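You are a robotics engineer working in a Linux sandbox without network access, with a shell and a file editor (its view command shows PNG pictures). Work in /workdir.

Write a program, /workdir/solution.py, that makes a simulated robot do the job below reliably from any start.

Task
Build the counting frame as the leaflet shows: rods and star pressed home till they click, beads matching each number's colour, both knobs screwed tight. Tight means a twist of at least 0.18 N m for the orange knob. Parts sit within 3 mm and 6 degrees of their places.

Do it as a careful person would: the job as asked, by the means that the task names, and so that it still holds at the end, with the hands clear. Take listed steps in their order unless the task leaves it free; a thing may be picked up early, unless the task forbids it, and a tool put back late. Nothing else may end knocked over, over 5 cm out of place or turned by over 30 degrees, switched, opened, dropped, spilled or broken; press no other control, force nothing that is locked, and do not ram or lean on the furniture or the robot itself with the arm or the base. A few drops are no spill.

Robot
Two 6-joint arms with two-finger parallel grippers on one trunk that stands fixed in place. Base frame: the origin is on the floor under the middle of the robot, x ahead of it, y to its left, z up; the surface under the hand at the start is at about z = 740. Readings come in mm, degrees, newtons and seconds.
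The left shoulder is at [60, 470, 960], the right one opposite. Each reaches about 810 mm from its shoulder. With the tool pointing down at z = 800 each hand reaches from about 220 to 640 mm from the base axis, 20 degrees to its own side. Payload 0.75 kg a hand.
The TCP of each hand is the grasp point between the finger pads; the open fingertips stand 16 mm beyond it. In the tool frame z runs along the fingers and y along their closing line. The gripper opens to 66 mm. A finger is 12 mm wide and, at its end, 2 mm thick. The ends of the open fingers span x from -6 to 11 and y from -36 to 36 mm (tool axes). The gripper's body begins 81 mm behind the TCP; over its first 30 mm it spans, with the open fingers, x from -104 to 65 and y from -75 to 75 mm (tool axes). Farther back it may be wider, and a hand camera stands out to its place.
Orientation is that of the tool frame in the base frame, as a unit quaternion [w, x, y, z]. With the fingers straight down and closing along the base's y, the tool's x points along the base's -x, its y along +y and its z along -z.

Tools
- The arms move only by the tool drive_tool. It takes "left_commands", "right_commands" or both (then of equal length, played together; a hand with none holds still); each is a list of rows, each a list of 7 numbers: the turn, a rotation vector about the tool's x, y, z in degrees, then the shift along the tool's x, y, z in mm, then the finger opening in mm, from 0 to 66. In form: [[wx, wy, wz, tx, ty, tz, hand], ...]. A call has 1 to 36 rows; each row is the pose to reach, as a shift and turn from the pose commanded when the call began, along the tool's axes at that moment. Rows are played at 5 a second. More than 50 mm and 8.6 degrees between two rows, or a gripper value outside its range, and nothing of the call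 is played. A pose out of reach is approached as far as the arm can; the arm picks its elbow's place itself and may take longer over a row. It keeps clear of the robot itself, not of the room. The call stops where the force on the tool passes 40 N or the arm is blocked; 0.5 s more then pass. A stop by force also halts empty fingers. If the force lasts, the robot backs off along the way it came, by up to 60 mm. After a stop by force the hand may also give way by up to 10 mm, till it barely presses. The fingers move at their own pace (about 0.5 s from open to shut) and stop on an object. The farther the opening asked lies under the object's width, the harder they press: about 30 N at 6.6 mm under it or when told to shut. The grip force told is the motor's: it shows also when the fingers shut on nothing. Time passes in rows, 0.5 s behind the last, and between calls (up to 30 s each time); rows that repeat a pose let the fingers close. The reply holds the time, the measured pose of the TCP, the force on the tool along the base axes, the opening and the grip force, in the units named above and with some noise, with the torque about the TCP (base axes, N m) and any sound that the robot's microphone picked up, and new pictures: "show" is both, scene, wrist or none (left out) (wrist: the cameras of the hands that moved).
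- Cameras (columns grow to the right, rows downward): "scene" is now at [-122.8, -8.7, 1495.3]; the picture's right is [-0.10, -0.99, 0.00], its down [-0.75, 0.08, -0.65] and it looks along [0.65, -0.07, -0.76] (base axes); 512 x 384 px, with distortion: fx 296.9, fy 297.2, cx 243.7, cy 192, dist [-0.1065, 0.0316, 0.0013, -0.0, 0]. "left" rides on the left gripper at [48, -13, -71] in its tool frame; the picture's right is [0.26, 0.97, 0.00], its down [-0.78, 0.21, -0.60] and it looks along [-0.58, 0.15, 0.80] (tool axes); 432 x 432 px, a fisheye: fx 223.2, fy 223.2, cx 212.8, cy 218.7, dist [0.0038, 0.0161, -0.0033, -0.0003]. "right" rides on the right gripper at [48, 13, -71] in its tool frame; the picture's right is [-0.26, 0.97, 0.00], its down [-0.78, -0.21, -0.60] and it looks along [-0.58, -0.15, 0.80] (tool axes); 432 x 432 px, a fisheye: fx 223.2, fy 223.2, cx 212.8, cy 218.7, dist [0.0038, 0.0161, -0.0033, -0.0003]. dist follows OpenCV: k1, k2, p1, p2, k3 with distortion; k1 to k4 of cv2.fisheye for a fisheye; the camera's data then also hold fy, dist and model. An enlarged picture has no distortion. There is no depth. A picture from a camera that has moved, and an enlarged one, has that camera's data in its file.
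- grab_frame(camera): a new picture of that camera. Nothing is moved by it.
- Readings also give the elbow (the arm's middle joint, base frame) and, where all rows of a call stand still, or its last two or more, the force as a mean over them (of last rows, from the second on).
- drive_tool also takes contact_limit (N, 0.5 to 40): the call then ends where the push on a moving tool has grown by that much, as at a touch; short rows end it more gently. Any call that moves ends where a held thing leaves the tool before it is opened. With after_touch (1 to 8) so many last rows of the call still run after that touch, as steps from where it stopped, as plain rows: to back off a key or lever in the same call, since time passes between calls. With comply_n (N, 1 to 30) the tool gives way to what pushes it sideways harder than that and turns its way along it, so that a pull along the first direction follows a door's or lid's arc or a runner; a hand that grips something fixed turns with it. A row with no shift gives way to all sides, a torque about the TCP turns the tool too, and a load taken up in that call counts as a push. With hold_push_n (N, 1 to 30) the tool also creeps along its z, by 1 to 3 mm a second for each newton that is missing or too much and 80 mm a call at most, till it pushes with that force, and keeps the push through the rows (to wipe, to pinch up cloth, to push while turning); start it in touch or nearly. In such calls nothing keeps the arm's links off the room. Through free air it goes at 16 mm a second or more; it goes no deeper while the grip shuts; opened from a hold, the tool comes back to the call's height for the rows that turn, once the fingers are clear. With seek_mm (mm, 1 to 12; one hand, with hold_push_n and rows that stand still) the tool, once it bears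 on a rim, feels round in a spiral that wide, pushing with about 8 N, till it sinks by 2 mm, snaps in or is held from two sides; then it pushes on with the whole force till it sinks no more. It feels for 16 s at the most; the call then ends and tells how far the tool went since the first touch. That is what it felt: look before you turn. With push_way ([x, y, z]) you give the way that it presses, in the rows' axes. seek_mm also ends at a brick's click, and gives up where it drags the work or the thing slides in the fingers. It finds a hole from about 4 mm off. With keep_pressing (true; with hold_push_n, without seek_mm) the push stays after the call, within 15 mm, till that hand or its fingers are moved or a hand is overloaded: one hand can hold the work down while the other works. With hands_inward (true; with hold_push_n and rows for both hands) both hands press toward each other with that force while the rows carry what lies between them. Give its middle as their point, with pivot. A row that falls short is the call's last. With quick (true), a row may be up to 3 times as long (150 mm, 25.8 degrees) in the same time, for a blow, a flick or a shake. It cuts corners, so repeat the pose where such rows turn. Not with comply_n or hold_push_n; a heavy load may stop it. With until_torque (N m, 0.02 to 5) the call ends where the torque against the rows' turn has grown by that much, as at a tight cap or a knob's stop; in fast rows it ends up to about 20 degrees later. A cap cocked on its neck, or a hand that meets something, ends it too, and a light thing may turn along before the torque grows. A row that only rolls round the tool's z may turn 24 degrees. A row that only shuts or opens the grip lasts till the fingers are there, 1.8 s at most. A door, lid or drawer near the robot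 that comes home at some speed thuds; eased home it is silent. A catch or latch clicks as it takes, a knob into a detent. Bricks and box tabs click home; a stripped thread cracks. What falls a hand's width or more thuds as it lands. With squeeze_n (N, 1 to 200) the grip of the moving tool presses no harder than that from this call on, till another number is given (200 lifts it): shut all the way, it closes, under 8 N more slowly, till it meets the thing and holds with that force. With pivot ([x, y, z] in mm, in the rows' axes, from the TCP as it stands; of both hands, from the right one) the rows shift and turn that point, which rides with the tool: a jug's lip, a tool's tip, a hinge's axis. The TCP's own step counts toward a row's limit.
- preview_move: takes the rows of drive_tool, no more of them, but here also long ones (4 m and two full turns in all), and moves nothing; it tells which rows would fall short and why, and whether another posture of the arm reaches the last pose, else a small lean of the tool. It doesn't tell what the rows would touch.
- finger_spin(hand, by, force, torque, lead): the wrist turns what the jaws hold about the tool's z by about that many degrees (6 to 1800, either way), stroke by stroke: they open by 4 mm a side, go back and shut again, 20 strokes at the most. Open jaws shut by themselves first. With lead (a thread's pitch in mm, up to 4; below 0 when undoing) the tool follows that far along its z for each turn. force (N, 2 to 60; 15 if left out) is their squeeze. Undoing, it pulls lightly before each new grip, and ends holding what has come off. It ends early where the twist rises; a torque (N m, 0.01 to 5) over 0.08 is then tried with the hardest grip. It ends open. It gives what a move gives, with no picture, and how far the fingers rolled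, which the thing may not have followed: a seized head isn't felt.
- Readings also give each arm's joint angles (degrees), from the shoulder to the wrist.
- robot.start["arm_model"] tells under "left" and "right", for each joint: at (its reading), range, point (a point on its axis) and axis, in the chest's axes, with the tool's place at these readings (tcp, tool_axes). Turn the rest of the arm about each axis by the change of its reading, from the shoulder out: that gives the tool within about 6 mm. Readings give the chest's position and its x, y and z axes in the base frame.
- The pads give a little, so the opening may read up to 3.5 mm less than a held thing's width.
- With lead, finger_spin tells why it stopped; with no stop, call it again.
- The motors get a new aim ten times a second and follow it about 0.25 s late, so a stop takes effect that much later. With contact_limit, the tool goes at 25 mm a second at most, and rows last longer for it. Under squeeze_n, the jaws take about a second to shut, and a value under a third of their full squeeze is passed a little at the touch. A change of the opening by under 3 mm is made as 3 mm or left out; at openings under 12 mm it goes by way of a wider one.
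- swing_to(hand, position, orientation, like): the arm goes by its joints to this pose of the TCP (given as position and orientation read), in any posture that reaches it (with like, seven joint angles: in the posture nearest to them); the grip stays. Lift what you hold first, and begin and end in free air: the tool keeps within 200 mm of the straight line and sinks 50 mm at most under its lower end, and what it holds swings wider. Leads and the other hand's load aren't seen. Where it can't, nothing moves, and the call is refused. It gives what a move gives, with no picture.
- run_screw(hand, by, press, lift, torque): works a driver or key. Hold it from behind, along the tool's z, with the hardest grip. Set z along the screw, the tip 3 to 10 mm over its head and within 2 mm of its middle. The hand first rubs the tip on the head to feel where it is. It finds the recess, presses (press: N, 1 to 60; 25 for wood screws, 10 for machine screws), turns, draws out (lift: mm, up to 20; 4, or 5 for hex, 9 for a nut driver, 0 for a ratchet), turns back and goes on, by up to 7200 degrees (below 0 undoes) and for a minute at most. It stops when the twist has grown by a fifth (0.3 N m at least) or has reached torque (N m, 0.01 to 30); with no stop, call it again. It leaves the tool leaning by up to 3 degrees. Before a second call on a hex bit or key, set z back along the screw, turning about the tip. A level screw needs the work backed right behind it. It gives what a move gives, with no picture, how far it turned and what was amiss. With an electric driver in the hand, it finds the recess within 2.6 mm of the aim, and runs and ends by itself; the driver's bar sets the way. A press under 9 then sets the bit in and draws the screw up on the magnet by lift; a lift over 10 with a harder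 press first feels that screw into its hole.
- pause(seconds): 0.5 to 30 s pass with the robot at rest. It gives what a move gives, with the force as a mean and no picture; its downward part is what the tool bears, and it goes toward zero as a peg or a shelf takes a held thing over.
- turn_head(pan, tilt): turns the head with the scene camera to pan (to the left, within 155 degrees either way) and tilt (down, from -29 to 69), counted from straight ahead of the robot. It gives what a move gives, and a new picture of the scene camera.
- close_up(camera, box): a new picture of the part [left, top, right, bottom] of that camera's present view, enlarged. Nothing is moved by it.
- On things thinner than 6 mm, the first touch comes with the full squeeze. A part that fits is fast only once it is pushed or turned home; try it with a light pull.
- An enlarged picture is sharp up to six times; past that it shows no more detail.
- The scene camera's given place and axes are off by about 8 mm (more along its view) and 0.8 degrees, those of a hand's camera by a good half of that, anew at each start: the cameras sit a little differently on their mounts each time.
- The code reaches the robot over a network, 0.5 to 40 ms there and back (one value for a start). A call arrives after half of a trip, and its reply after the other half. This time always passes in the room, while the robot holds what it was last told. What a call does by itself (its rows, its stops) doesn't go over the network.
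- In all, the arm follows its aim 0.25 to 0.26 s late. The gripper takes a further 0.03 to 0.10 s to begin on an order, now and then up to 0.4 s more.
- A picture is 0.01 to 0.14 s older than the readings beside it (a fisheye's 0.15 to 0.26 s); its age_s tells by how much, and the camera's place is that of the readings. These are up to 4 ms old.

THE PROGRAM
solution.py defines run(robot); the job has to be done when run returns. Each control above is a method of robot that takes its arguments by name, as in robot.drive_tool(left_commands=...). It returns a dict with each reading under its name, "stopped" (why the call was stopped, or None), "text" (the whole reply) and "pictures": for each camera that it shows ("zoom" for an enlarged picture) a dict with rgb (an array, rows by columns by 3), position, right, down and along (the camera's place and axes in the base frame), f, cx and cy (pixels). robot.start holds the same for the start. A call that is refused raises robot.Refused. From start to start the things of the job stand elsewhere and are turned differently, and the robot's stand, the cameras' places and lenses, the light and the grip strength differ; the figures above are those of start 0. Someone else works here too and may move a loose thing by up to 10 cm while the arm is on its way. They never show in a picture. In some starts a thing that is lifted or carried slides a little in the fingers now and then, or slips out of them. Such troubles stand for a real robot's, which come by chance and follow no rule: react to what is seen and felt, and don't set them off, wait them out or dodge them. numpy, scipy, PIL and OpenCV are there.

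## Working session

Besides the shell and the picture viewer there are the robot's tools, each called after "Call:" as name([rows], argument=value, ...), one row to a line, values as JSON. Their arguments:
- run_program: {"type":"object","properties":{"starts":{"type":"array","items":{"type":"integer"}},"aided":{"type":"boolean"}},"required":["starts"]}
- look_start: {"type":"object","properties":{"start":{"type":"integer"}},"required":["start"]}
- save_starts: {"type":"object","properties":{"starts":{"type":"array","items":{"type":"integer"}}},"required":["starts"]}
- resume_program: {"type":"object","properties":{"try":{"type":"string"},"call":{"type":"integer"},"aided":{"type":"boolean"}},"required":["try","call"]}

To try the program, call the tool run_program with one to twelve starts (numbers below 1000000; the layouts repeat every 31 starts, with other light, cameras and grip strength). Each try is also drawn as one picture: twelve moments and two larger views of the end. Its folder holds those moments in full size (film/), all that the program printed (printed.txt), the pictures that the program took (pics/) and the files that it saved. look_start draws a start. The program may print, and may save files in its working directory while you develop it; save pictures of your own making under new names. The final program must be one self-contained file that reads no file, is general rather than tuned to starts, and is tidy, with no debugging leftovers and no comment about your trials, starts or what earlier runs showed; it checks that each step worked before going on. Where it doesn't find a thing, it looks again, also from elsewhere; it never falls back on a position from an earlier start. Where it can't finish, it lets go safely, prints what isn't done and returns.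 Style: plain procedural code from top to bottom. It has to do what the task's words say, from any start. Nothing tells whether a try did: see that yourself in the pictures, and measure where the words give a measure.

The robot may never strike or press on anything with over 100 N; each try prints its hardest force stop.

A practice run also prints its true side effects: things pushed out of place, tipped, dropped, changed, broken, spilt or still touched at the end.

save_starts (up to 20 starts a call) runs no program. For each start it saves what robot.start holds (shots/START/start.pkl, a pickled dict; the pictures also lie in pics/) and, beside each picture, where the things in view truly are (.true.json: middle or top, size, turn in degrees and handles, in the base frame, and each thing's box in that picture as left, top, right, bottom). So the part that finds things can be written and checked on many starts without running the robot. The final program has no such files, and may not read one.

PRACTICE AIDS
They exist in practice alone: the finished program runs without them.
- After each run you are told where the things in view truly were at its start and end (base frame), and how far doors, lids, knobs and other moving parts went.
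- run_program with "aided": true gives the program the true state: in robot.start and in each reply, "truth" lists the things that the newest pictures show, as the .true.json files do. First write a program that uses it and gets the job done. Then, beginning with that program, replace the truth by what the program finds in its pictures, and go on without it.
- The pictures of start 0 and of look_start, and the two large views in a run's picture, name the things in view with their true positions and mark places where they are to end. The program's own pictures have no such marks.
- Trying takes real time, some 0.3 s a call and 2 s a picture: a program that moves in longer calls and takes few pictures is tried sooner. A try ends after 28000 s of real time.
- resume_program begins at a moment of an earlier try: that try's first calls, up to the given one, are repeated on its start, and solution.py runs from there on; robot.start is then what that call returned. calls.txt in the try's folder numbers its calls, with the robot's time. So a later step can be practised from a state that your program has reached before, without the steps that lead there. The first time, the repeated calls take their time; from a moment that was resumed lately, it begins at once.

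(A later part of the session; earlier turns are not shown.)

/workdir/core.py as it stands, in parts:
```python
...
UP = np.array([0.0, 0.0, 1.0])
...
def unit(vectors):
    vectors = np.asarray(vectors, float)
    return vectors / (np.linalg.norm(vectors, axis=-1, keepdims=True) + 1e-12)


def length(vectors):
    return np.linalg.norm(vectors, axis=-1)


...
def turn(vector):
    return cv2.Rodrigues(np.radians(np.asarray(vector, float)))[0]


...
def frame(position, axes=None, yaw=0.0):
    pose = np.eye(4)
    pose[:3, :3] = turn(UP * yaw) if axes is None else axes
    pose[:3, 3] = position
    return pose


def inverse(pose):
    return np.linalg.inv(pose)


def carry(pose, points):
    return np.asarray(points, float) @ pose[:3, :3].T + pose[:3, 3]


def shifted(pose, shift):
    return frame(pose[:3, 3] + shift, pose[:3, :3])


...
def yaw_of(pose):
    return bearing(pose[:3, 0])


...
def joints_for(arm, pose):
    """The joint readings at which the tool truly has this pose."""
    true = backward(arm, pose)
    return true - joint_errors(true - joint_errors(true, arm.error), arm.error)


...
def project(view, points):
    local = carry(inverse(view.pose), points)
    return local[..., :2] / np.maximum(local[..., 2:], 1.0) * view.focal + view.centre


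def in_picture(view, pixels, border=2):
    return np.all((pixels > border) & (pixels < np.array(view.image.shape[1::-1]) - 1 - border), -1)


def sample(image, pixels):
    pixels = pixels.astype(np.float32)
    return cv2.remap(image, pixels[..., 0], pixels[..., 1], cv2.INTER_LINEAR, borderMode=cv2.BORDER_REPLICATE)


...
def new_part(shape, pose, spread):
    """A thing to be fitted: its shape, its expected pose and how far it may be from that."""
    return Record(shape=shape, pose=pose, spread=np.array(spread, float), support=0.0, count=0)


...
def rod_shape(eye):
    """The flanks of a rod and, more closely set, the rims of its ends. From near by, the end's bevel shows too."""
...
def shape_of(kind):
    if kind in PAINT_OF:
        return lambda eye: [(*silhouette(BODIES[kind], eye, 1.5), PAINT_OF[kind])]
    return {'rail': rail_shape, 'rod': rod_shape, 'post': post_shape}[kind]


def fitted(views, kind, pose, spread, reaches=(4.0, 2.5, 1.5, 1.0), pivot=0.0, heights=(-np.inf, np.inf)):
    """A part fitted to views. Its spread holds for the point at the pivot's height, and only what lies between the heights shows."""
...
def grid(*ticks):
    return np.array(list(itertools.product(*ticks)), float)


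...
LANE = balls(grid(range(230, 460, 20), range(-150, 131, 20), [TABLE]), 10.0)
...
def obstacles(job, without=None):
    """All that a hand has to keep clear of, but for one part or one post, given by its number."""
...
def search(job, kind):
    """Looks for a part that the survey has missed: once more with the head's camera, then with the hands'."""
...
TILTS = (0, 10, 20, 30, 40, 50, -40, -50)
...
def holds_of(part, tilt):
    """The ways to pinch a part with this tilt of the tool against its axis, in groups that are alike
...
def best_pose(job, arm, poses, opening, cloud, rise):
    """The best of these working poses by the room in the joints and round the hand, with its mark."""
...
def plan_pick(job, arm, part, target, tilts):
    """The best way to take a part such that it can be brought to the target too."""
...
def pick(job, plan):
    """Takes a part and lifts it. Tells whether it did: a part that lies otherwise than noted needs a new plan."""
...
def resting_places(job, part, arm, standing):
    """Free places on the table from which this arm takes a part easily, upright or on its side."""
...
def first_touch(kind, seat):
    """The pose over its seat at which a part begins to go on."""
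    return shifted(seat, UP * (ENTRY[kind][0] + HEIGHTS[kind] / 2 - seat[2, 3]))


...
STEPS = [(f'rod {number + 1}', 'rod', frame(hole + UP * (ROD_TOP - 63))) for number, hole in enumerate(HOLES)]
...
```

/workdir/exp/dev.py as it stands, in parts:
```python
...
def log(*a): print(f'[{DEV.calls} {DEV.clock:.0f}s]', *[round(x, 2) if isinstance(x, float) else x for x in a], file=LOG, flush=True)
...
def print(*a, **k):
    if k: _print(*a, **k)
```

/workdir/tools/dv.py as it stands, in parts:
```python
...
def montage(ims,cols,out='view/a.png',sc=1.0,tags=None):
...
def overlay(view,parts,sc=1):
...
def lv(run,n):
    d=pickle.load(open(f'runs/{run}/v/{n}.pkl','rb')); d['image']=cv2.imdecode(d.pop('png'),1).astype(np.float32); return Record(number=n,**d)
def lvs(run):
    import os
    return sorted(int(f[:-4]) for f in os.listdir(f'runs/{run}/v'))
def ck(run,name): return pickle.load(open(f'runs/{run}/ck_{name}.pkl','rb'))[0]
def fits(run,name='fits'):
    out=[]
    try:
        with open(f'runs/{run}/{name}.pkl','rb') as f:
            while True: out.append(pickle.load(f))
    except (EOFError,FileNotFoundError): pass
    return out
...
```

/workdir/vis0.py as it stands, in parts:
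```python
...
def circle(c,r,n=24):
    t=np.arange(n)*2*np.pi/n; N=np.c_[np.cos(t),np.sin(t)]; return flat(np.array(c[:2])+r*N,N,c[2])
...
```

```bash
cd /workdir && python3 - <<'E'
import sys; sys.path.insert(0,'tools')
from dv import *
ims=[]
for run,ns in (('039_start13',[228,189]),('039_start3',[213,221,235,200,202])):
    F=fits(run); L=lvs(run)
    for n in ns:
        if n not in L: continue
        v=lv(run,n); G=sorted([f for f in F if f[0]==n],key=lambda f:-f[4])
        print(run,n,[(round(g[4],2),g[3][:3,3].round(1).tolist()) for g in G[:7]])
        ims.append(overlay(v,[new_part(shape_of(g[1]),g[3],[1]*6) for g in G[:1]]))
montage(ims,3,sc=1.0)
E
grep -E "survey" runs/039_start13/log.txt | cut -c1-200; grep -E "load rod|mate|frame" runs/039_start3/log.txt | head -14 | cut -c1-170 | sed -E 's/ +/ /g'
```

```text
039_start13 228 [(np.float64(0.8), [666.7, -424.9, 813.4]), (np.float64(0.77), [666.5, -424.4, 813.8]), (np.float64(0.76), [679.1, -435.5, 810.0]), (np.float64(0.76), [679.0, -435.4, 810.1]), (np.float64(0.76), [669.7, -425.6, 812.4]), (np.float64(0.73), [667.9, -425.1, 812.0]), (np.float64(0.72), [672.4, -426.0, 811.7])]
039_start13 189 [(np.float64(0.94), [632.2, -436.8, 814.6]), (np.float64(0.94), [632.1, -436.8, 814.6]), (np.float64(0.93), [632.1, -436.8, 814.7]), (np.float64(0.93), [632.1, -436.8, 814.7]), (np.float64(0.78), [630.6, -444.9, 811.1]), (np.float64(0.76), [629.4, -436.2, 810.2]), (np.float64(0.74), [629.1, -436.1, 810.8])]
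039_start3 213 [(np.float64(0.92), [643.2, -474.8, 814.8]), (np.float64(0.91), [643.4, -474.9, 814.6]), (np.float64(0.91), [643.3, -474.9, 814.6]), (np.float64(0.76), [640.9, -474.3, 810.9]), (np.float64(0.74), [641.0, -474.3, 810.8]), (np.float64(0.73), [640.8, -474.2, 811.1]), (np.float64(0.73), [640.7, -474.2, 811.1])]
039_start3 221 [(np.float64(0.91), [252.7, 68.7, 867.6]), (np.float64(0.91), [253.0, 69.8, 861.9]), (np.float64(0.89), [252.1, 67.5, 861.6]), (np.float64(0.86), [252.2, 67.4, 873.3]), (np.float64(0.82), [251.6, 66.1, 867.5]), (np.float64(0.68), [256.8, 81.7, 864.5]), (np.float64(0.66), [251.5, 64.4, 873.6])]
039_start3 235 [(np.float64(1.0), [248.7, 58.7, 872.3]), (np.float64(1.0), [248.8, 58.6, 866.5]), (np.float64(1.0), [248.6, 58.0, 866.5]), (np.float64(1.0), [248.3, 57.1, 866.5]), (np.float64(0.98), [248.6, 58.2, 872.3]), (np.float64(0.96), [248.3, 57.7, 878.0]), (np.float64(0.96), [248.3, 57.2, 872.3])]
039_start3 202 [(np.float64(0.96), [256.5, 16.3, 870.0])]
[49 49s] survey [('rod', 532, -438, 813, 1.0, 0.94), ('rod', 582, -438, 813, 1.0, 0.89), ('rod', 632, -437, 813, 1.0, 0.79), ('rod', 671, -430, 813, 1.0, 0.75), ('rail', 590, -211, 758, 1.0, 1.0), ('k
[130 168s] survey [('rod', 533, -440, 813, 1.0, 0.91), ('rod', 672, -431, 813, 1.0, 0.89), ('rod', 582, -439, 813, 1.0, 0.79), ('rod', 632, -438, 813, 1.0, 0.72), ('rail', 591, -212, 757, 1.0, 1.0), (
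[247 364s] survey [('rail', 590, -212, 758, 1.0, 1.0), ('knob', 517, -367, 756, 1.0, 1.0), ('knob', 593, -393, 756, 1.0, 0.97), ('star', 679, -364, 751, 1.0, 0.98), ('purple', 618, 255, 753, 1.0, 0.98
[129 175s] frame 0.46 105 105 [0. 0. 0.] [ 0.69 -0.54 -0.69 0.05 -0.09 -0.09]
[130 175s] load rod support 0.94 46 1 step [-1.05 -0.83 0.2 -0.05 -1.23 -0.02] grip [-1.86 -0.83 51.1 ]
[133 183s] mate [0. 0. 0.] [-0.67 -0.78 0.46 -0. 0. -0.04] depth 10.46 [-0.3 -0.9 -1.3] 6.7
[143 196s] frame 0.79 180 186 [0. 0. 0.] [ 0.68 -0.39 -0.53 0.09 -0.11 -0.11]
[164 232s] frame 0.68 193 213 [0. 0. 0.] [ 0.57 -0.67 -0.95 0.03 -0.06 -0.08]
[165 232s] load rod support 0.94 45 1 step [-0.35 -0.71 0.28 -0.18 -0.49 -0.02] grip [ 0.71 -0.71 50.51]
[170 244s] mate [0. 0. 0.] [-0.34 -0.88 -0.16 -0. 0. -0.11] depth 9.84 [ 0.7 -0.3 -0.2] 6.7
[180 258s] frame 0.88 247 267 [0. 0. 0.] [ 0.31 -0.77 -0.95 0. -0.05 -0.11]
[201 295s] frame 0.79 223 235 [0. 0. 0.] [ 0.28 -0.9 -1.44 -0.12 -0. -0.07]
[202 295s] load rod support 0.96 46 1 step [-0.85 -0.66 0.27 -0.25 -1.03 -0.03] grip [-0.26 -0.66 50.46]
[205 302s] mate [0. 0. 0.] [-0.43 -1.28 -0.7 -0. 0. 0.18] depth 9.3 [ 0. -0.1 -0.4] 6.7
[220 331s] frame 0.96 257 267 [0. 0. 0.] [-0.44 -1.29 -1.5 -0.21 0.05 0.32]
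[221 331s] load rod support 0.91 49 21 step [-3.39 -0.98 0.7 0.3 -3.82 -0.04] grip [ 5.5 -0.98 51.69]
[226 344s] mate [0. 0. 0.] [-1.57 -7.51 -7.2 -0. 0. 0.05] depth 2.8 [3.6 7.9 6.7] 6.7
```

View /workdir/view/a.png

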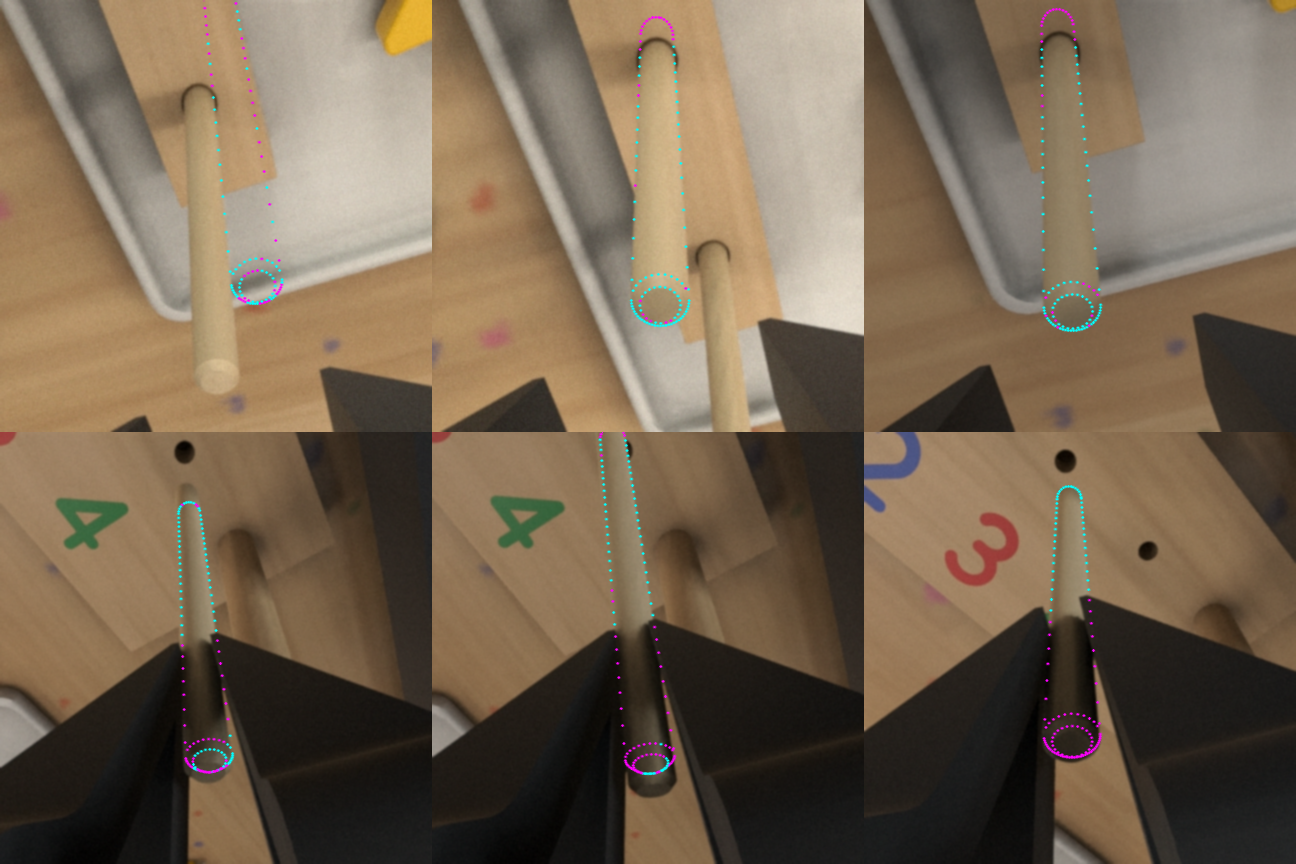

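```bash
cd /workdir && cat > tools/rodset.py <<'E'
import sys; sys.path.insert(0,'/workdir/tools')
from dv import *
import re,glob,os
def dataset(pattern='03[2-9]_*'):
    S,L=[],[]
    for d in sorted(glob.glob('runs/'+pattern)):
        run=os.path.basename(d)
        if not os.path.exists(d+'/fits.pkl'): continue
        F={}
        for f in fits(run):
            if f[1]=='rod': F.setdefault(f[0],[]).append(f)
        for l in open(d+'/log.txt'):
            m=re.match(r'\[(\d+) \d+s\] (look|load) rod',l)
            if m and int(m[1]) in F:
                n=int(m[1]); G=F[n]; best=max(G,key=lambda g:g[4])
                (S if m[2]=='look' else L).append(Record(run=run,n=n,guess=G[0][2],old=best[3],support=best[4]))
    return S,L
if __name__=='__main__':
    S,L=dataset(); pickle.dump((S,L),open('rodset.pkl','wb'))
    print(len(S),sum(s.guess[2,2]>.75 for s in S),sum(s.guess[2,2]>.75 and s.guess[0,3]>400 for s in S),len(L))
E
python3 tools/rodset.py; cat runs/03[79]_*/log.txt | python3 -c "
import sys,re
k=None;D=[]
for l in sys.stdin:
    m=re.search(r'PICK (\w+)',l)
    if m:k=m[1]
    m=re.search(r'mate .* depth ([-\d.]+)',l)
    if m and k=='rod': d=float(m[1]); D.append(d)
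    m=re.search(r'slid 18.0 ([-\d.]+)',l)
    if m: D[-1]=(D[-1],float(m[1]))
print('in',sorted(d[0] for d in D if type(d)==tuple and d[1]>10)[:25]); print('false',sorted(d[0] for d in D if type(d)==tuple and d[1]<=10))
"
```

```text
218 190 125 130
in [6.23, 7.15, 7.37, 7.95, 7.98, 8.0, 8.32, 8.36, 8.43, 8.67, 8.67, 8.75, 8.75, 8.99, 9.02, 9.03, 9.15, 9.17, 9.3, 9.32, 9.33, 9.39, 9.4, 9.43, 9.43]
false [4.56, 4.63, 4.66, 4.94, 4.96, 4.98, 5.16, 5.22, 5.31, 5.35, 5.41, 5.58, 5.93, 6.14, 6.24, 6.25, 7.04, 7.05, 8.09, 8.67, 9.34]
```

```bash
cd /workdir && python3 - <<'E'
import sys; sys.path.insert(0,'tools')
from dv import *
S,L=pickle.load(open('rodset.pkl','rb'))
ims=[]
import random; random.seed(3)
seen=set(); pick=[]
for s in L+S:
    key=(s.run,s in L)
    if key not in seen and s.run[:3] in('037','039') and s.guess[2,2]>.75: seen.add(key); pick.append(s)
random.shuffle(pick)
for s in pick[:18]:
    v=lv(s.run,s.n); im=cv2.GaussianBlur(v.image,(0,0),1.2)+4
    t=im@np.float32([-0.53,1,-0.47])/im.sum(-1)*1000
    c=sample(im,project(v,carry(s.old,[[[0,0,z] for z in range(-20,20,4)]]))).mean((0,1))
    print(s.run,s.n,c.round(),np.log(c[[0,2]]/c[1]).round(2),round(float(c@[-0.53,1,-0.47]/c.sum()*1000),1),'med',np.median(t).round(1))
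    ims.append(np.dstack([np.clip(t*7+80,0,255)]*3))
montage(ims,6,sc=.55)
E
```

```text
039_start0 152 [165. 149. 114.] [ 0.1  -0.26] 17.6 med 1.2
037_start2 162 [134. 111.  84.] [ 0.19 -0.29] 3.2 med 1.3
037_start6 149 [145. 120.  89.] [ 0.19 -0.3 ] 4.5 med 0.2
037_start5 159 [187. 160. 113.] [ 0.16 -0.35] 16.1 med 2.6
039_start2 161 [137. 114.  85.] [ 0.19 -0.29] 3.2 med 1.2
039_start3 122 [145. 129. 102.] [ 0.11 -0.24] 11.8 med 0.3
037_start11 149 [172. 139.  97.] [ 0.21 -0.36] 6.6 med 1.7
039_start13 133 [189. 165. 126.] [ 0.14 -0.27] 12.1 med 2.1
037_start1 301 [154. 126.  90.] [ 0.2  -0.34] 5.2 med 0.7
037_start10 159 [135. 116.  88.] [ 0.15 -0.27] 9.2 med -0.5
039_start16 147 [128. 105.  77.] [ 0.2  -0.31] 2.6 med 0.7
039_start10 153 [134. 115.  87.] [ 0.15 -0.28] 9.2 med -0.7
039_start9 125 [201. 174. 129.] [ 0.14 -0.29] 12.8 med 2.5
039_start1 276 [169. 141. 101.] [ 0.18 -0.33] 10.0 med 0.8
039_start17 139 [179. 164. 135.] [ 0.09 -0.19] 11.4 med 0.7
039_start11 135 [214. 179. 137.] [ 0.18 -0.27] 1.6 med 1.8
037_start4 124 [142. 123.  98.] [ 0.14 -0.22] 5.3 med 1.8
039_start4 123 [138. 120.  96.] [ 0.14 -0.23] 5.9 med 1.9
```

View /workdir/view/a.png

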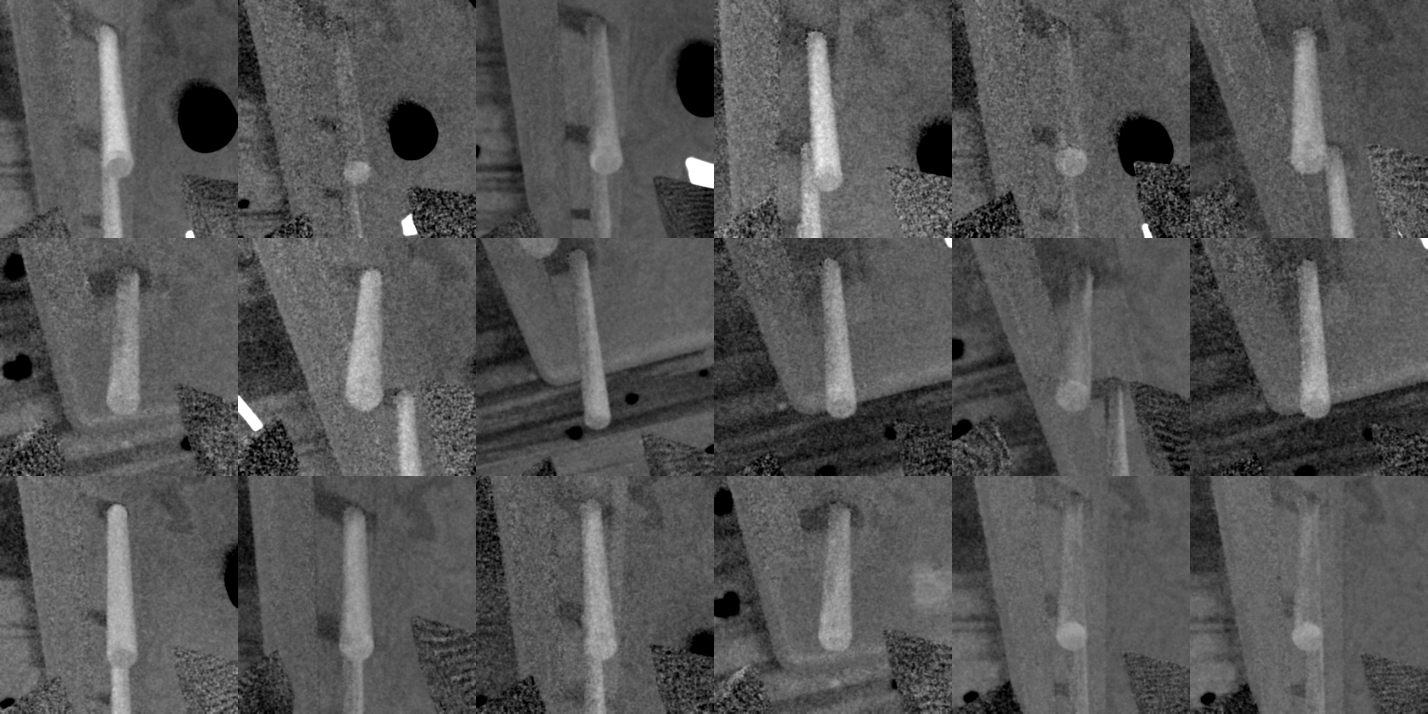

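```bash
cd /workdir && cat > tools/plain.py <<'E'
import sys; sys.path.insert(0,'/workdir/tools')
from dv import *
import json,glob,time
CAP,TAU,TW=14.0,0.25,0.6
def outlines_of(kind, eye, heights):
    out=[]
    for points,tangents,edge in shape_of(kind)(eye):
        k=(points[:,2]>heights[0])&(points[:,2]<heights[1]); out.append((points[k],tangents[k],edge))
    return out
def plainest(view, poses, shifts, heights, full=False):
    image = cv2.GaussianBlur(view.image, (0, 0), 0.8)
    tint = cv2.GaussianBlur(image @ np.float32([-0.53, 1.0, -0.47]) / (image.sum(-1) + 60) * 1000, (0,0), 1.2)
    image = np.log(image + 25) * 100
    eye, best = view.pose[:3, 3], []
    for pose in poses:
        points, tangents = map(np.vstack, zip(*[o[:2] for o in outlines_of('rod', carry(inverse(pose), eye), heights)[:2]]))
        points, tangents, moves = carry(pose, points), tangents @ pose[:3, :3].T, shifts @ pose[:3, :3].T
        along = unit(project(view, points + tangents * 0.1) - project(view, points))
        across = unit(project(view, points + unit(np.cross(points - eye, tangents)) * 0.1) - project(view, points))
        pixels = project(view, points + moves[:, None])
        rise, run = (length(sample(image, pixels + 2 * way) - sample(image, pixels - 2 * way)) for way in (across, along))
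        paler = sample(tint, pixels - 4 * across) - sample(tint, pixels + 4 * across)
        evidence = (np.clip((rise - run) / CAP, -0.3, 1) + TW * np.clip(paler / 5, -1, 1) - TAU) * in_picture(view, pixels)
        scores = evidence.sum(1)
        best.append((scores.max(), scores.max()/len(points), shifted(pose, moves[scores.argmax()])))
    return best if full else max(best, key=lambda b: b[0])
def truth(run):
    s=int(run.split('start')[1]); T=[]
    for f in glob.glob(f'shots/{s}/**/*.true.json',recursive=True):
        t=json.load(open(f)); t=t if isinstance(t,list) else t['things']
        T+=[[v for k,v in x.items() if 'middle' in k][0] for x in t if 'rod' in x['name']]
    return np.array(T)
if __name__=='__main__':
    S,L=pickle.load(open('rodset.pkl','rb')); rng=np.random.default_rng(0); R=[]; t=time.time()
    for s in S:
        if not(s.guess[2,2]>.75 and s.guess[0,3]>400) or s.run[:3] not in ('037','039','038'): continue
        v=lv(s.run,s.n); T=truth(s.run); g=frame(s.guess[:3,3]+[*rng.uniform(-4,4,2),0])
        tr=T[length(T-g[:3,3]).argmin()]
        sc,mean,p=plainest(v,[g],grid(np.arange(-18,18.1,.75),np.arange(-18,18.1,.75),[-1.5,0,1.5]),(-25,70))
        f=fitted([v],'rod',p,[2,2,1.5,.7,.7,.1],(1.5,1,1),60.0,(-25,70))
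        R.append((s.run,s.n,mean,f.support,length((f.pose[:3,3]-tr)[:2]),length((s.old[:3,3]-tr)[:2]),length(f.pose[:3,3]-s.old[:3,3]),length(tr-s.guess[:3,3])))
    print(len(R),(time.time()-t)/len(R))
    for r in R:
        if r[4]>3.5 or r[5]>3.5 or r[2]<.45: print(r[0],r[1],np.array(r[2:]))
    A=np.array([r[2:] for r in R if r[4]<3.5]); print(np.quantile(A,[0,.1,.5,.9,1],axis=0))
E
python3 tools/plain.py
```

```text
Traceback (most recent call last):
  File "/workdir/tools/plain.py", line 37, in <module>
    v=lv(s.run,s.n); T=truth(s.run); g=frame(s.guess[:3,3]+[*rng.uniform(-4,4,2),0])
                       ~~~~~^^^^^^^
  File "/workdir/tools/plain.py", line 31, in truth
    T+=[[v for k,v in x.items() if 'middle' in k][0] for x in t if 'rod' in x['name']]
        ~~~~~~~~~~~~~~~~~~~~~~~~~~~~~~~~~~~~~~~~~^^^
IndexError: list index out of range
```

```bash
cd /workdir && sed -i "s/T+=\[\[v for k,v in x.items() if 'middle' in k\]\[0\] for x in t if 'rod' in x\['name'\]\]/T+=[v for x in t if x['name']=='bead rod' for k,v in x.items() if 'middle' in k]/" tools/plain.py && python3 tools/plain.py
```

```text
Traceback (most recent call last):
  File "/workdir/tools/plain.py", line 38, in <module>
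    tr=T[length(T-g[:3,3]).argmin()]
                ~^~~~~~~~
ValueError: operands could not be broadcast together with shapes (0,) (3,) 
```

```bash
cd /workdir && python3 - <<'E'
import json,glob
f=glob.glob('shots/1/**/*scene*.true.json',recursive=True)[0]
t=json.load(open(f)); t=t if isinstance(t,list) else t['things']
print([x for x in t if 'rod' in x['name']][0])
E
```

```text
{'name': 'bead rod', 'centre': [485.0, -378.0, 812.0], 'size': [8.0, 8.0, 126.0], 'yaw': -90.0, 'tilt': 0, 'foot_top_z': [749.0, 875.0], 'box': [356, 182, 368, 206]}
```

```bash
cd /workdir && sed -i "s/if 'middle' in k\]/if k=='centre']/" tools/plain.py && python3 tools/plain.py
```

```text
109 0.12774985208423859
037_start1 301 [0.83 0.96 6.96 5.35 2.82 5.11]
037_start1 322 [0.73 0.92 6.34 4.98 2.85 4.66]
037_start1 343 [0.59 0.82 4.28 3.12 5.93 3.79]
037_start1 365 [0.69 0.92 3.95 4.04 0.16 4.04]
037_start11 149 [0.87 0.9  4.98 5.98 5.03 5.47]
037_start11 170 [0.81 0.87 8.39 7.9  1.56 7.86]
037_start11 206 [0.44 0.71 5.39 4.73 4.46 4.91]
037_start11 229 [0.7  0.88 5.8  5.05 1.47 6.35]
037_start11 247 [ 0.78  0.94 13.43 10.18  4.19  7.91]
037_start2 201 [0.45 0.89 3.36 3.28 1.37 3.41]
037_start2 222 [0.49 0.94 3.68 3.59 1.05 3.83]
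037_start2 241 [0.87 0.95 3.7  3.74 0.39 4.06]
037_start5 159 [ 0.86  0.97  8.56 11.91  5.02 11.89]
037_start5 211 [ 0.91  0.9  10.46 10.16  0.36 11.41]
037_start5 251 [ 0.68  0.92  9.43  9.58  0.53 10.08]
037_start5 271 [ 0.76  0.87 10.4  10.33  0.18 10.86]
037_start6 149 [0.84 0.95 5.06 5.52 2.41 7.17]
037_start6 170 [0.63 0.92 4.51 4.69 1.24 6.52]
037_start6 192 [0.6  0.85 5.6  5.88 1.45 7.71]
037_start6 211 [0.74 0.89 6.93 6.81 0.33 8.28]
037_start9 158 [0.65 0.87 3.45 3.6  0.46 6.4 ]
037_start9 194 [0.58 0.91 3.61 9.24 6.   6.53]
037_start9 216 [0.52 0.92 5.18 4.86 0.49 3.45]
037_start9 252 [0.85 0.97 4.44 6.64 5.16 6.37]
038_start10 136 [0.9  0.97 3.71 3.59 0.54 4.64]
038_start10 150 [ 0.19  0.1  58.7  47.16 29.81 40.68]
038_start10 156 [ 0.17  0.12 56.24 40.55 30.63 40.68]
038_start10 168 [ 0.18  0.28 22.05 44.29 23.26 40.68]
038_start3 120 [0.62 0.83 9.06 9.12 0.18 9.17]
038_start3 133 [0.72 0.84 9.5  9.09 0.95 8.97]
038_start3 146 [0.88 0.85 8.9  8.96 0.33 9.89]
038_start3 159 [ 0.73  0.96 11.04  9.65  2.83  8.02]
038_start7 133 [ 0.86  0.9  59.07 58.62  0.89 60.13]
038_start7 146 [ 0.87  0.83 21.64 21.49  0.95 21.58]
038_start7 159 [ 0.82  0.85 21.81 21.84  0.1  21.73]
038_start7 172 [ 0.8   0.85 22.56 22.79  1.34 22.46]
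039_start0 152 [0.74 0.89 6.38 6.67 0.68 6.33]
039_start0 191 [0.94 0.99 6.93 7.24 0.78 6.71]
039_start0 212 [0.44 0.87 7.7  7.3  1.24 6.98]
039_start0 252 [  0.13   0.26 132.85 118.24  40.91 118.14]
039_start0 268 [1.09 0.88 6.64 6.66 0.43 6.62]
039_start1 276 [0.73 0.91 5.29 4.67 1.79 4.1 ]
039_start1 296 [0.65 0.84 4.49 4.63 0.41 4.4 ]
039_start1 318 [0.45 0.9  4.93 5.08 0.43 4.83]
039_start1 340 [0.82 0.96 6.37 5.76 1.31 4.95]
039_start10 153 [0.83 0.91 3.46 3.64 1.37 4.49]
039_start10 234 [ 0.2   0.31 41.32 49.83 34.21 43.69]
039_start10 250 [  0.09   0.17 209.86 210.97   8.59 217.92]
039_start10 267 [  0.07   0.32 203.65 227.02  26.76 217.21]
039_start10 283 [  0.09   0.29 206.38 217.67  19.76 217.98]
039_start10 418 [  0.35   0.55 196.71 229.29  33.1  219.19]
039_start10 471 [  0.08   0.29 239.76 221.47  18.46 217.77]
039_start11 135 [0.86 0.89 5.23 4.88 8.83 5.4 ]
039_start11 175 [0.85 0.87 3.38 3.57 1.44 5.56]
039_start13 153 [0.61 0.82 3.9  3.61 0.75 2.72]
039_start13 228 [ 1.05  0.95  3.86 18.72 20.72 10.77]
039_start17 139 [0.68 0.86 9.4  7.52 3.21 7.46]
039_start17 178 [0.62 0.85 8.41 7.72 1.98 7.72]
039_start17 197 [0.82 0.87 8.34 8.03 0.81 8.  ]
039_start17 231 [0.85 0.94 8.21 7.81 0.99 8.08]
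039_start2 256 [0.89 0.9  3.71 3.6  0.68 4.09]
039_start2 275 [  0.25   0.51 246.57 233.46  13.78 230.11]
039_start3 122 [0.61 0.88 8.74 8.86 0.37 9.27]
039_start3 157 [0.69 0.76 9.23 8.78 0.94 9.65]
039_start3 194 [0.66 0.81 9.   8.77 0.71 8.92]
039_start3 213 [ 0.78  0.91  8.75  8.81  0.14 10.78]
039_start7 139 [ 0.8   0.95 57.86 58.45  1.09 60.16]
039_start7 178 [ 0.23  0.57 13.88 31.52 26.37 29.13]
039_start7 194 [ 0.85  0.92 20.81 20.59  1.05 15.49]
039_start7 229 [ 0.92  0.84 20.31 20.48  1.08 20.54]
039_start7 250 [ 0.82  0.84 22.63 22.51  0.67 21.58]
039_start7 744 [  0.04   0.4  588.28 603.12  22.54 603.09]
039_start9 125 [0.63 0.72 6.87 3.02 5.05 6.23]
[[0.45 0.78 1.13 0.94 0.05 1.79]
 [0.66 0.84 1.33 1.32 0.13 2.12]
 [0.81 0.89 2.77 2.84 0.58 3.44]
 [0.9  0.96 3.37 3.4  1.38 6.39]
 [0.96 0.98 3.46 3.64 2.01 8.19]]
```

```bash
cd /workdir && cat > tools/plain2.py <<'E'
from plain import *
S,L=pickle.load(open('rodset.pkl','rb')); ims=[]; tags=[]
def crop(v,poses,z,half=70):
    im=np.clip(v.image*1.25,0,255).astype(np.uint8); c=project(v,carry(poses[0],[0,0,z]))
    sc=1.6; M=np.array([[sc,0,half*sc-c[0]*sc],[0,sc,half*sc-c[1]*sc]]); im=cv2.warpAffine(im,M,(int(2*half*sc),)*2,flags=cv2.INTER_CUBIC)
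    for P,col in zip(poses,((0,255,255),(255,0,255))):
        for uv in project(v,carry(P,rod_shape(carry(inverse(P),v.pose[:3,3]))[0][0]))[::2]:
            q=M@[*uv,1]
            if abs(q).max()<2000: cv2.circle(im,tuple(np.round(q*16).astype(int)),10,col,-1,cv2.LINE_AA,4)
    return im
if __name__=='__main__':
  for s in S:
    if not(s.guess[2,2]>.75 and s.guess[0,3]>400) or s.run[:3] not in ('037','039','038'): continue
    v=lv(s.run,s.n)
    sc,mean,p=plainest(v,[frame(s.guess[:3,3])],grid(np.arange(-18,18.1,.75),np.arange(-18,18.1,.75),[-1.5,0,1.5]),(-25,70))
    f=fitted([v],'rod',p,[2,2,1.5,.7,.7,.1],(1.5,1,1),60.0,(-25,70))
    d=length(carry(f.pose,UP*60)-carry(s.old,UP*60))
    if mean>.3 and (d>2.5 or mean<.48): ims.append(crop(v,[f.pose,s.old],58)); tags.append(f'{s.run[1:3]}/{s.run[9:]} {s.n} {mean:.2f} {d:.1f}')
  montage(ims,6,tags=tags)
E
cd tools && cd .. && PYTHONPATH=tools python3 tools/plain2.py
```

```text
Traceback (most recent call last):
  File "/workdir/tools/plain2.py", line 1, in <module>
    from plain import *
  File "/workdir/tools/plain.py", line 2, in <module>
    from dv import *
  File "/workdir/tools/dv.py", line 2, in <module>
    import pickle, cv2, numpy as np
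ModuleNotFoundError: No module named 'cv2'
```

View /workdir/view/a.png

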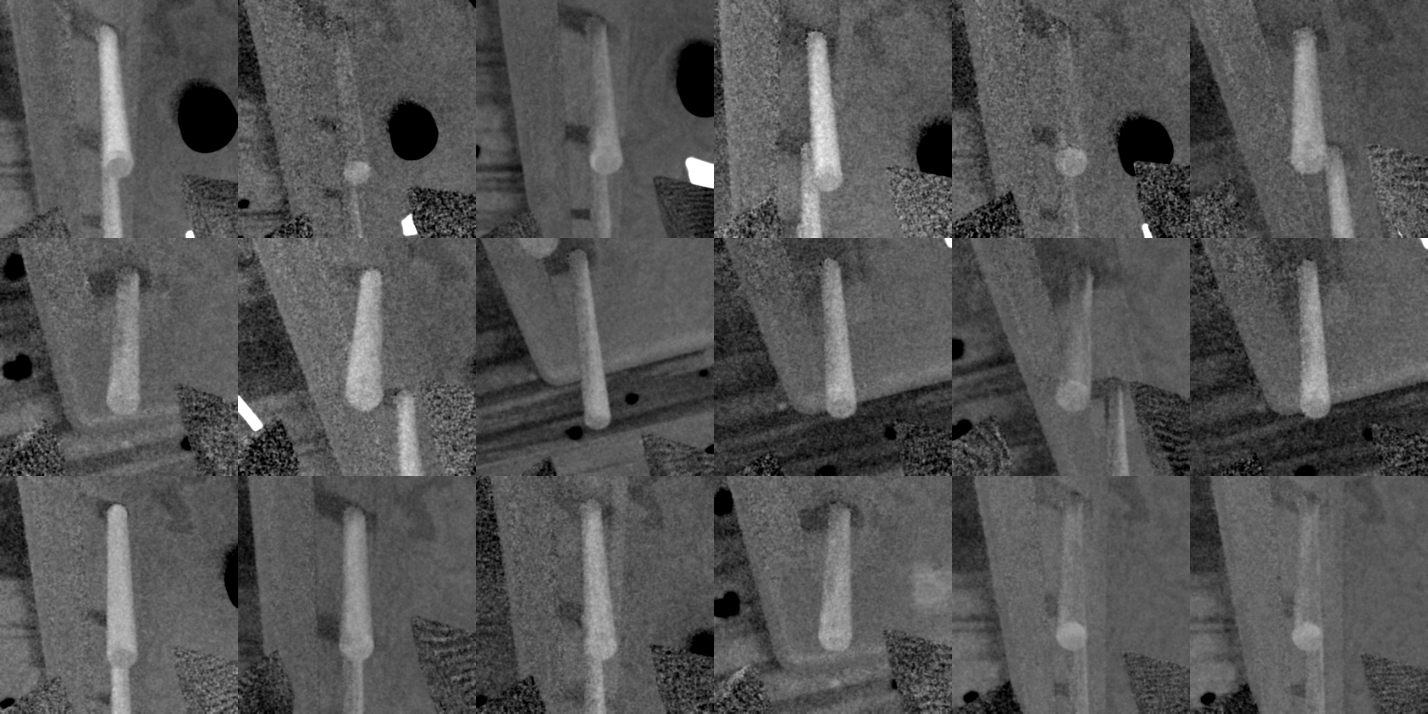

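```bash
cd /workdir && python3 tools/plain2.py && echo ok
```

```text
ok
```

View /workdir/view/a.png

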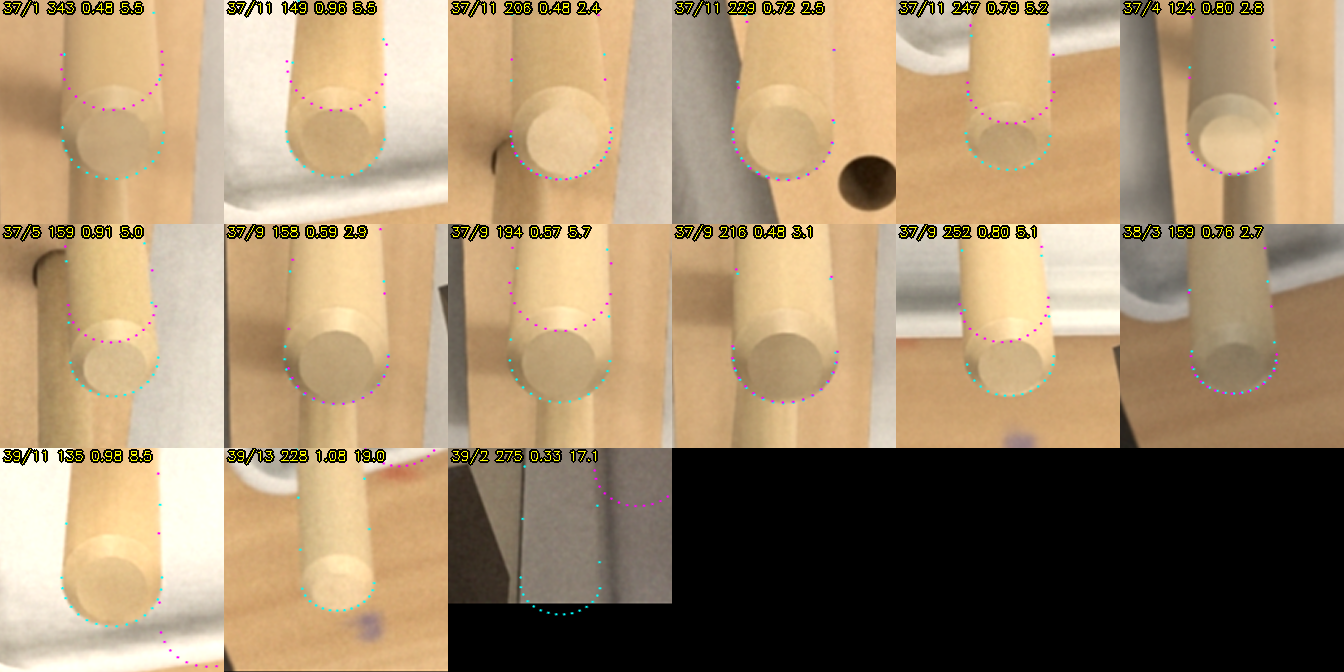

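```bash
cd /workdir && sed -i 's/k=(points\[:,2\]>heights\[0\])&(points\[:,2\]<heights\[1\])/k=(points[:,2]>heights[0])\&(points[:,2]<heights[1]) if heights[0]<0 else (points[:,2]<heights[0])|(points[:,2]>heights[1])/' tools/plain.py && cat > tools/plain3.py <<'E'
from plain2 import *
R=[]; t=time.time()
for s in L:
    if s.run[:3] not in ('037','039'): continue
    v=lv(s.run,s.n); g=s.guess; old=inverse(v.tool)@s.old; v.pose=inverse(v.tool)@v.pose
    pinch=frame(UP*3.0); angles=np.arange(-22,22.1,.5)
    B=plainest(v,[pinch@frame(np.zeros(3),turn([0,a,0]))@inverse(pinch)@g for a in angles],grid([0],[0],np.arange(-12,12.1,1.0)),(28,59),True) if False else None
    side=g[1,:3]
    shifts=grid(np.arange(-1.5,1.6,.5),np.arange(-12,12.1,1.0))@np.array([side,UP])
    B=plainest(v,[pinch@frame(np.zeros(3),turn([0,a,0]))@inverse(pinch)@g for a in angles],shifts,(28,59),True)
    sc=np.array([b[0] for b in B]); k=sc.argmax(); p=B[k][2]
    second=sc[np.abs(angles-angles[k])>2].max()
    f=fitted([v],'rod',p,[.7,.7,.7,.7,1,.7],(1.5,1,1),48.0,(-70,28))
    tip=lambda P:carry(P,-UP*63); d=tip(f.pose)-tip(old)
    sl=(carry(inverse(f.pose),UP*3)-carry(inverse(g),UP*3))[2]
    R.append((s.run,s.n,B[k][1],sc[k]-second,f.support,angles[k],sl,length(d)))
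    if length(d)>2 or B[k][1]<.3 or sc[k]-second<2:
        ims.append(np.hstack([crop(v,[f.pose,old],-58,45),crop(v,[f.pose,old],58,45)])); tags.append(f'{s.run[1:3]}/{s.run[9:]} {s.n} {B[k][1]:.2f} a{angles[k]} s{sl:.0f} d{length(d):.1f}')
print(len(R),(time.time()-t)/len(R)); A=np.array([r[2:] for r in R]); print(np.quantile(A,[0,.1,.25,.5,.75,.9,1],axis=0)); print(len(ims))
montage(ims[:40],5,tags=tags)
E
python3 tools/plain3.py
```

```text
Traceback (most recent call last):
  File "/workdir/tools/plain3.py", line 10, in <module>
    B=plainest(v,[pinch@frame(np.zeros(3),turn([0,a,0]))@inverse(pinch)@g for a in angles],shifts,(28,59),True)
  File "/workdir/tools/plain.py", line 20, in plainest
    pixels = project(view, points + moves[:, None])
                           ~~~~~~~^~~~~~~~~~~~~~~~
numpy._core._exceptions._ArrayMemoryError: Unable to allocate 6.00 GiB for an array with shape (175, 1534721, 3) and data type float64
```

```bash
cd /workdir && sed -i "s/    pinch=frame(UP\*3.0); angles/    if length(carry(inverse(g),UP*3)-UP*48)>14: print('skip',s.run,s.n,carry(inverse(g),UP*3)); continue\n    pinch=frame(UP*3.0); angles/" tools/plain3.py && python3 tools/plain3.py 2>\&1 | tail -40; python3 tools/plain3.py 2>&1 | tail -30
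```

```text
skip 039_start0 321 [12.33 -0.29 40.66]
skip 039_start0 340 [-12.17  -0.11  56.57]
skip 039_start0 344 [-11.92  -0.94  56.9 ]
skip 039_start0 359 [-11.92  -0.94  56.9 ]
skip 039_start0 374 [-11.92  -0.94  56.9 ]
skip 039_start0 378 [-12.42  -0.52  58.7 ]
skip 039_start0 392 [-13.32  -0.5   57.65]
skip 039_start0 404 [-13.51  -0.38  58.02]
skip 039_start0 421 [-13.65  -0.49  57.73]
skip 039_start0 433 [-13.72  -0.36  60.93]
skip 039_start0 514 [14.37 -0.43 48.14]
skip 039_start7 632 [15.    0.09 48.65]
102 0.41766247562333647
[[  0.49   0.16   0.01  -7.5  -12.1    0.01]
 [  0.71   2.23   0.83  -2.    -5.89   0.13]
 [  0.78   4.85   0.91  -1.5   -3.94   0.44]
 [  0.87  11.13   0.95  -0.5   -0.94   2.25]
 [  0.97  15.94   0.97   1.5    0.06   6.79]
 [  1.07  20.64   1.     5.5    1.04  12.2 ]
 [  1.2   27.74   1.    19.     6.92  43.95]]
54
skip 039_start0 321 [12.33 -0.29 40.66]
skip 039_start0 340 [-12.17  -0.11  56.57]
skip 039_start0 344 [-11.92  -0.94  56.9 ]
skip 039_start0 359 [-11.92  -0.94  56.9 ]
skip 039_start0 374 [-11.92  -0.94  56.9 ]
skip 039_start0 378 [-12.42  -0.52  58.7 ]
skip 039_start0 392 [-13.32  -0.5   57.65]
skip 039_start0 404 [-13.51  -0.38  58.02]
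skip 039_start0 421 [-13.65  -0.49  57.73]
skip 039_start0 433 [-13.72  -0.36  60.93]
skip 039_start0 514 [14.37 -0.43 48.14]
skip 039_start7 632 [15.    0.09 48.65]
102 0.421795739847071
[[  0.49   0.16   0.01  -7.5  -12.1    0.01]
 [  0.71   2.23   0.83  -2.    -5.89   0.13]
 [  0.78   4.85   0.91  -1.5   -3.94   0.44]
 [  0.87  11.13   0.95  -0.5   -0.94   2.25]
 [  0.97  15.94   0.97   1.5    0.06   6.79]
 [  1.07  20.64   1.     5.5    1.04  12.2 ]
 [  1.2   27.74   1.    19.     6.92  43.95]]
54
```

View /workdir/view/a.png

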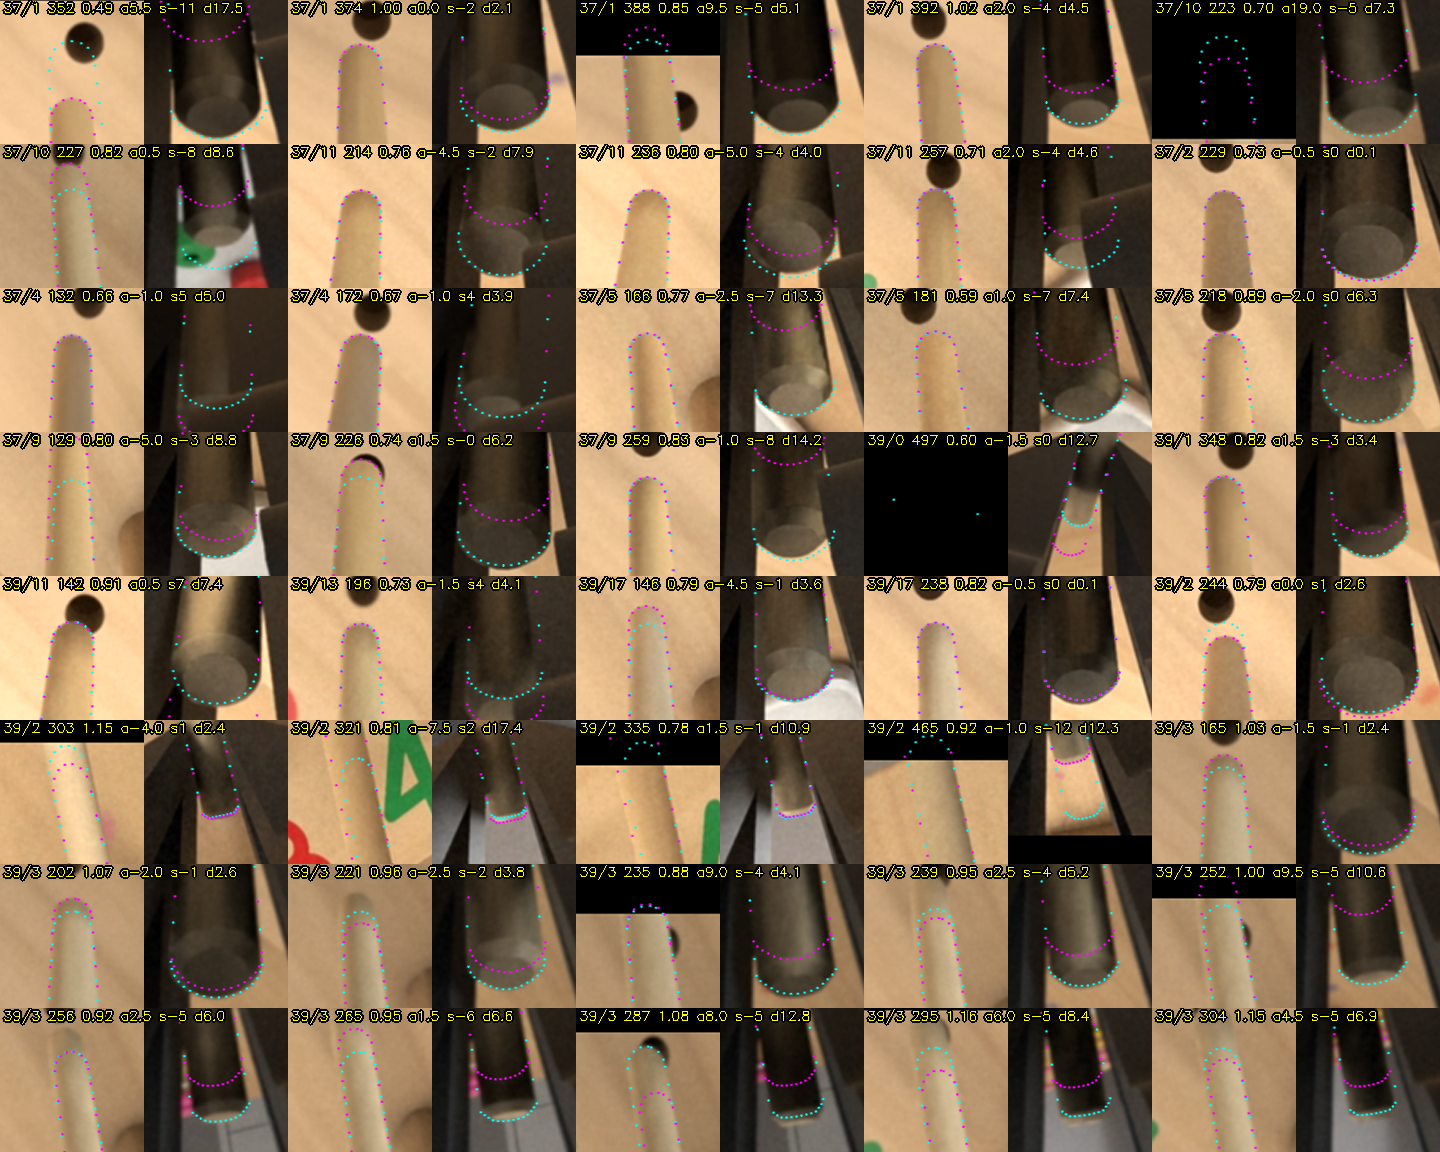

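```bash
cd /workdir
python3 - <<'E'
import sys; sys.path.insert(0,'tools')
from dv import *
import core; core.log=lambda *a:None
job=ck('039_start1','rod_1'); job.base=frame([567.7,25.2,770],yaw=-102); job.lane=LANE
rail=Record(kind='rail',pose=frame([364,-95,746],yaw=-81),support=1); job.loose.append(rail)
P=resting_places(job,rail,job.right,True); print([(p[:2,3].tolist(),round(yaw_of(p))) for p in P])
for p in P:
    pl=plan_pick(job,job.right,rail,p,TILTS); print(p[:2,3],pl.mark,best_pose(job,job.right,[p@h for h in holds_of(Record(kind='rail',pose=p),0)[0][0]],46,obstacles(job,rail),45)[0])
for x,y in((310,-330),(280,-330),(310,-360),(340,-330),(310,-390)):
    p=frame([x,y,746],yaw=90); pl=plan_pick(job,job.right,rail,p,TILTS); rail2=Record(kind='rail',pose=p)
    job.base,keep=frame([285,-10,770],yaw=-90),job.base; job.loose[-1]=rail2
    p2=plan_pick(job,job.right,rail2,job.base@first_touch('rail',STEPS[14][2]),TILTS); job.base=keep; job.loose[-1]=rail
    print(x,y,pl.mark,p2.mark,joints_for(job.right,p2.tool))
E
```

```text
[([340.0, -330.0], 90), ([370.0, -330.0], 90)]
[ 340. -330.] 3.836859572694642 1.8633128751480101
[ 370. -330.] 3.87006255039886 1.8965158528522283
310 -330 3.044154905237435 3.844272556383436 [ 28.89  18.61 135.28   1.53  26.73 -62.26]
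280 -330 2.336250516650298 3.1363681677962987 [ 32.09  16.07 140.75   1.53  23.81 -59.04]
310 -360 2.6270382956203866 3.4271559467663875 [ 23.41  17.28 138.14   1.53  25.21 -67.75]
340 -330 3.7887927286414302 4.588910379787431 [ 26.22  21.33 129.5    1.53  29.78 -64.94]
310 -390 2.2865899516636454 3.0867076028096463 [ 17.43  16.24 140.39   1.53  24.   -73.75]
```

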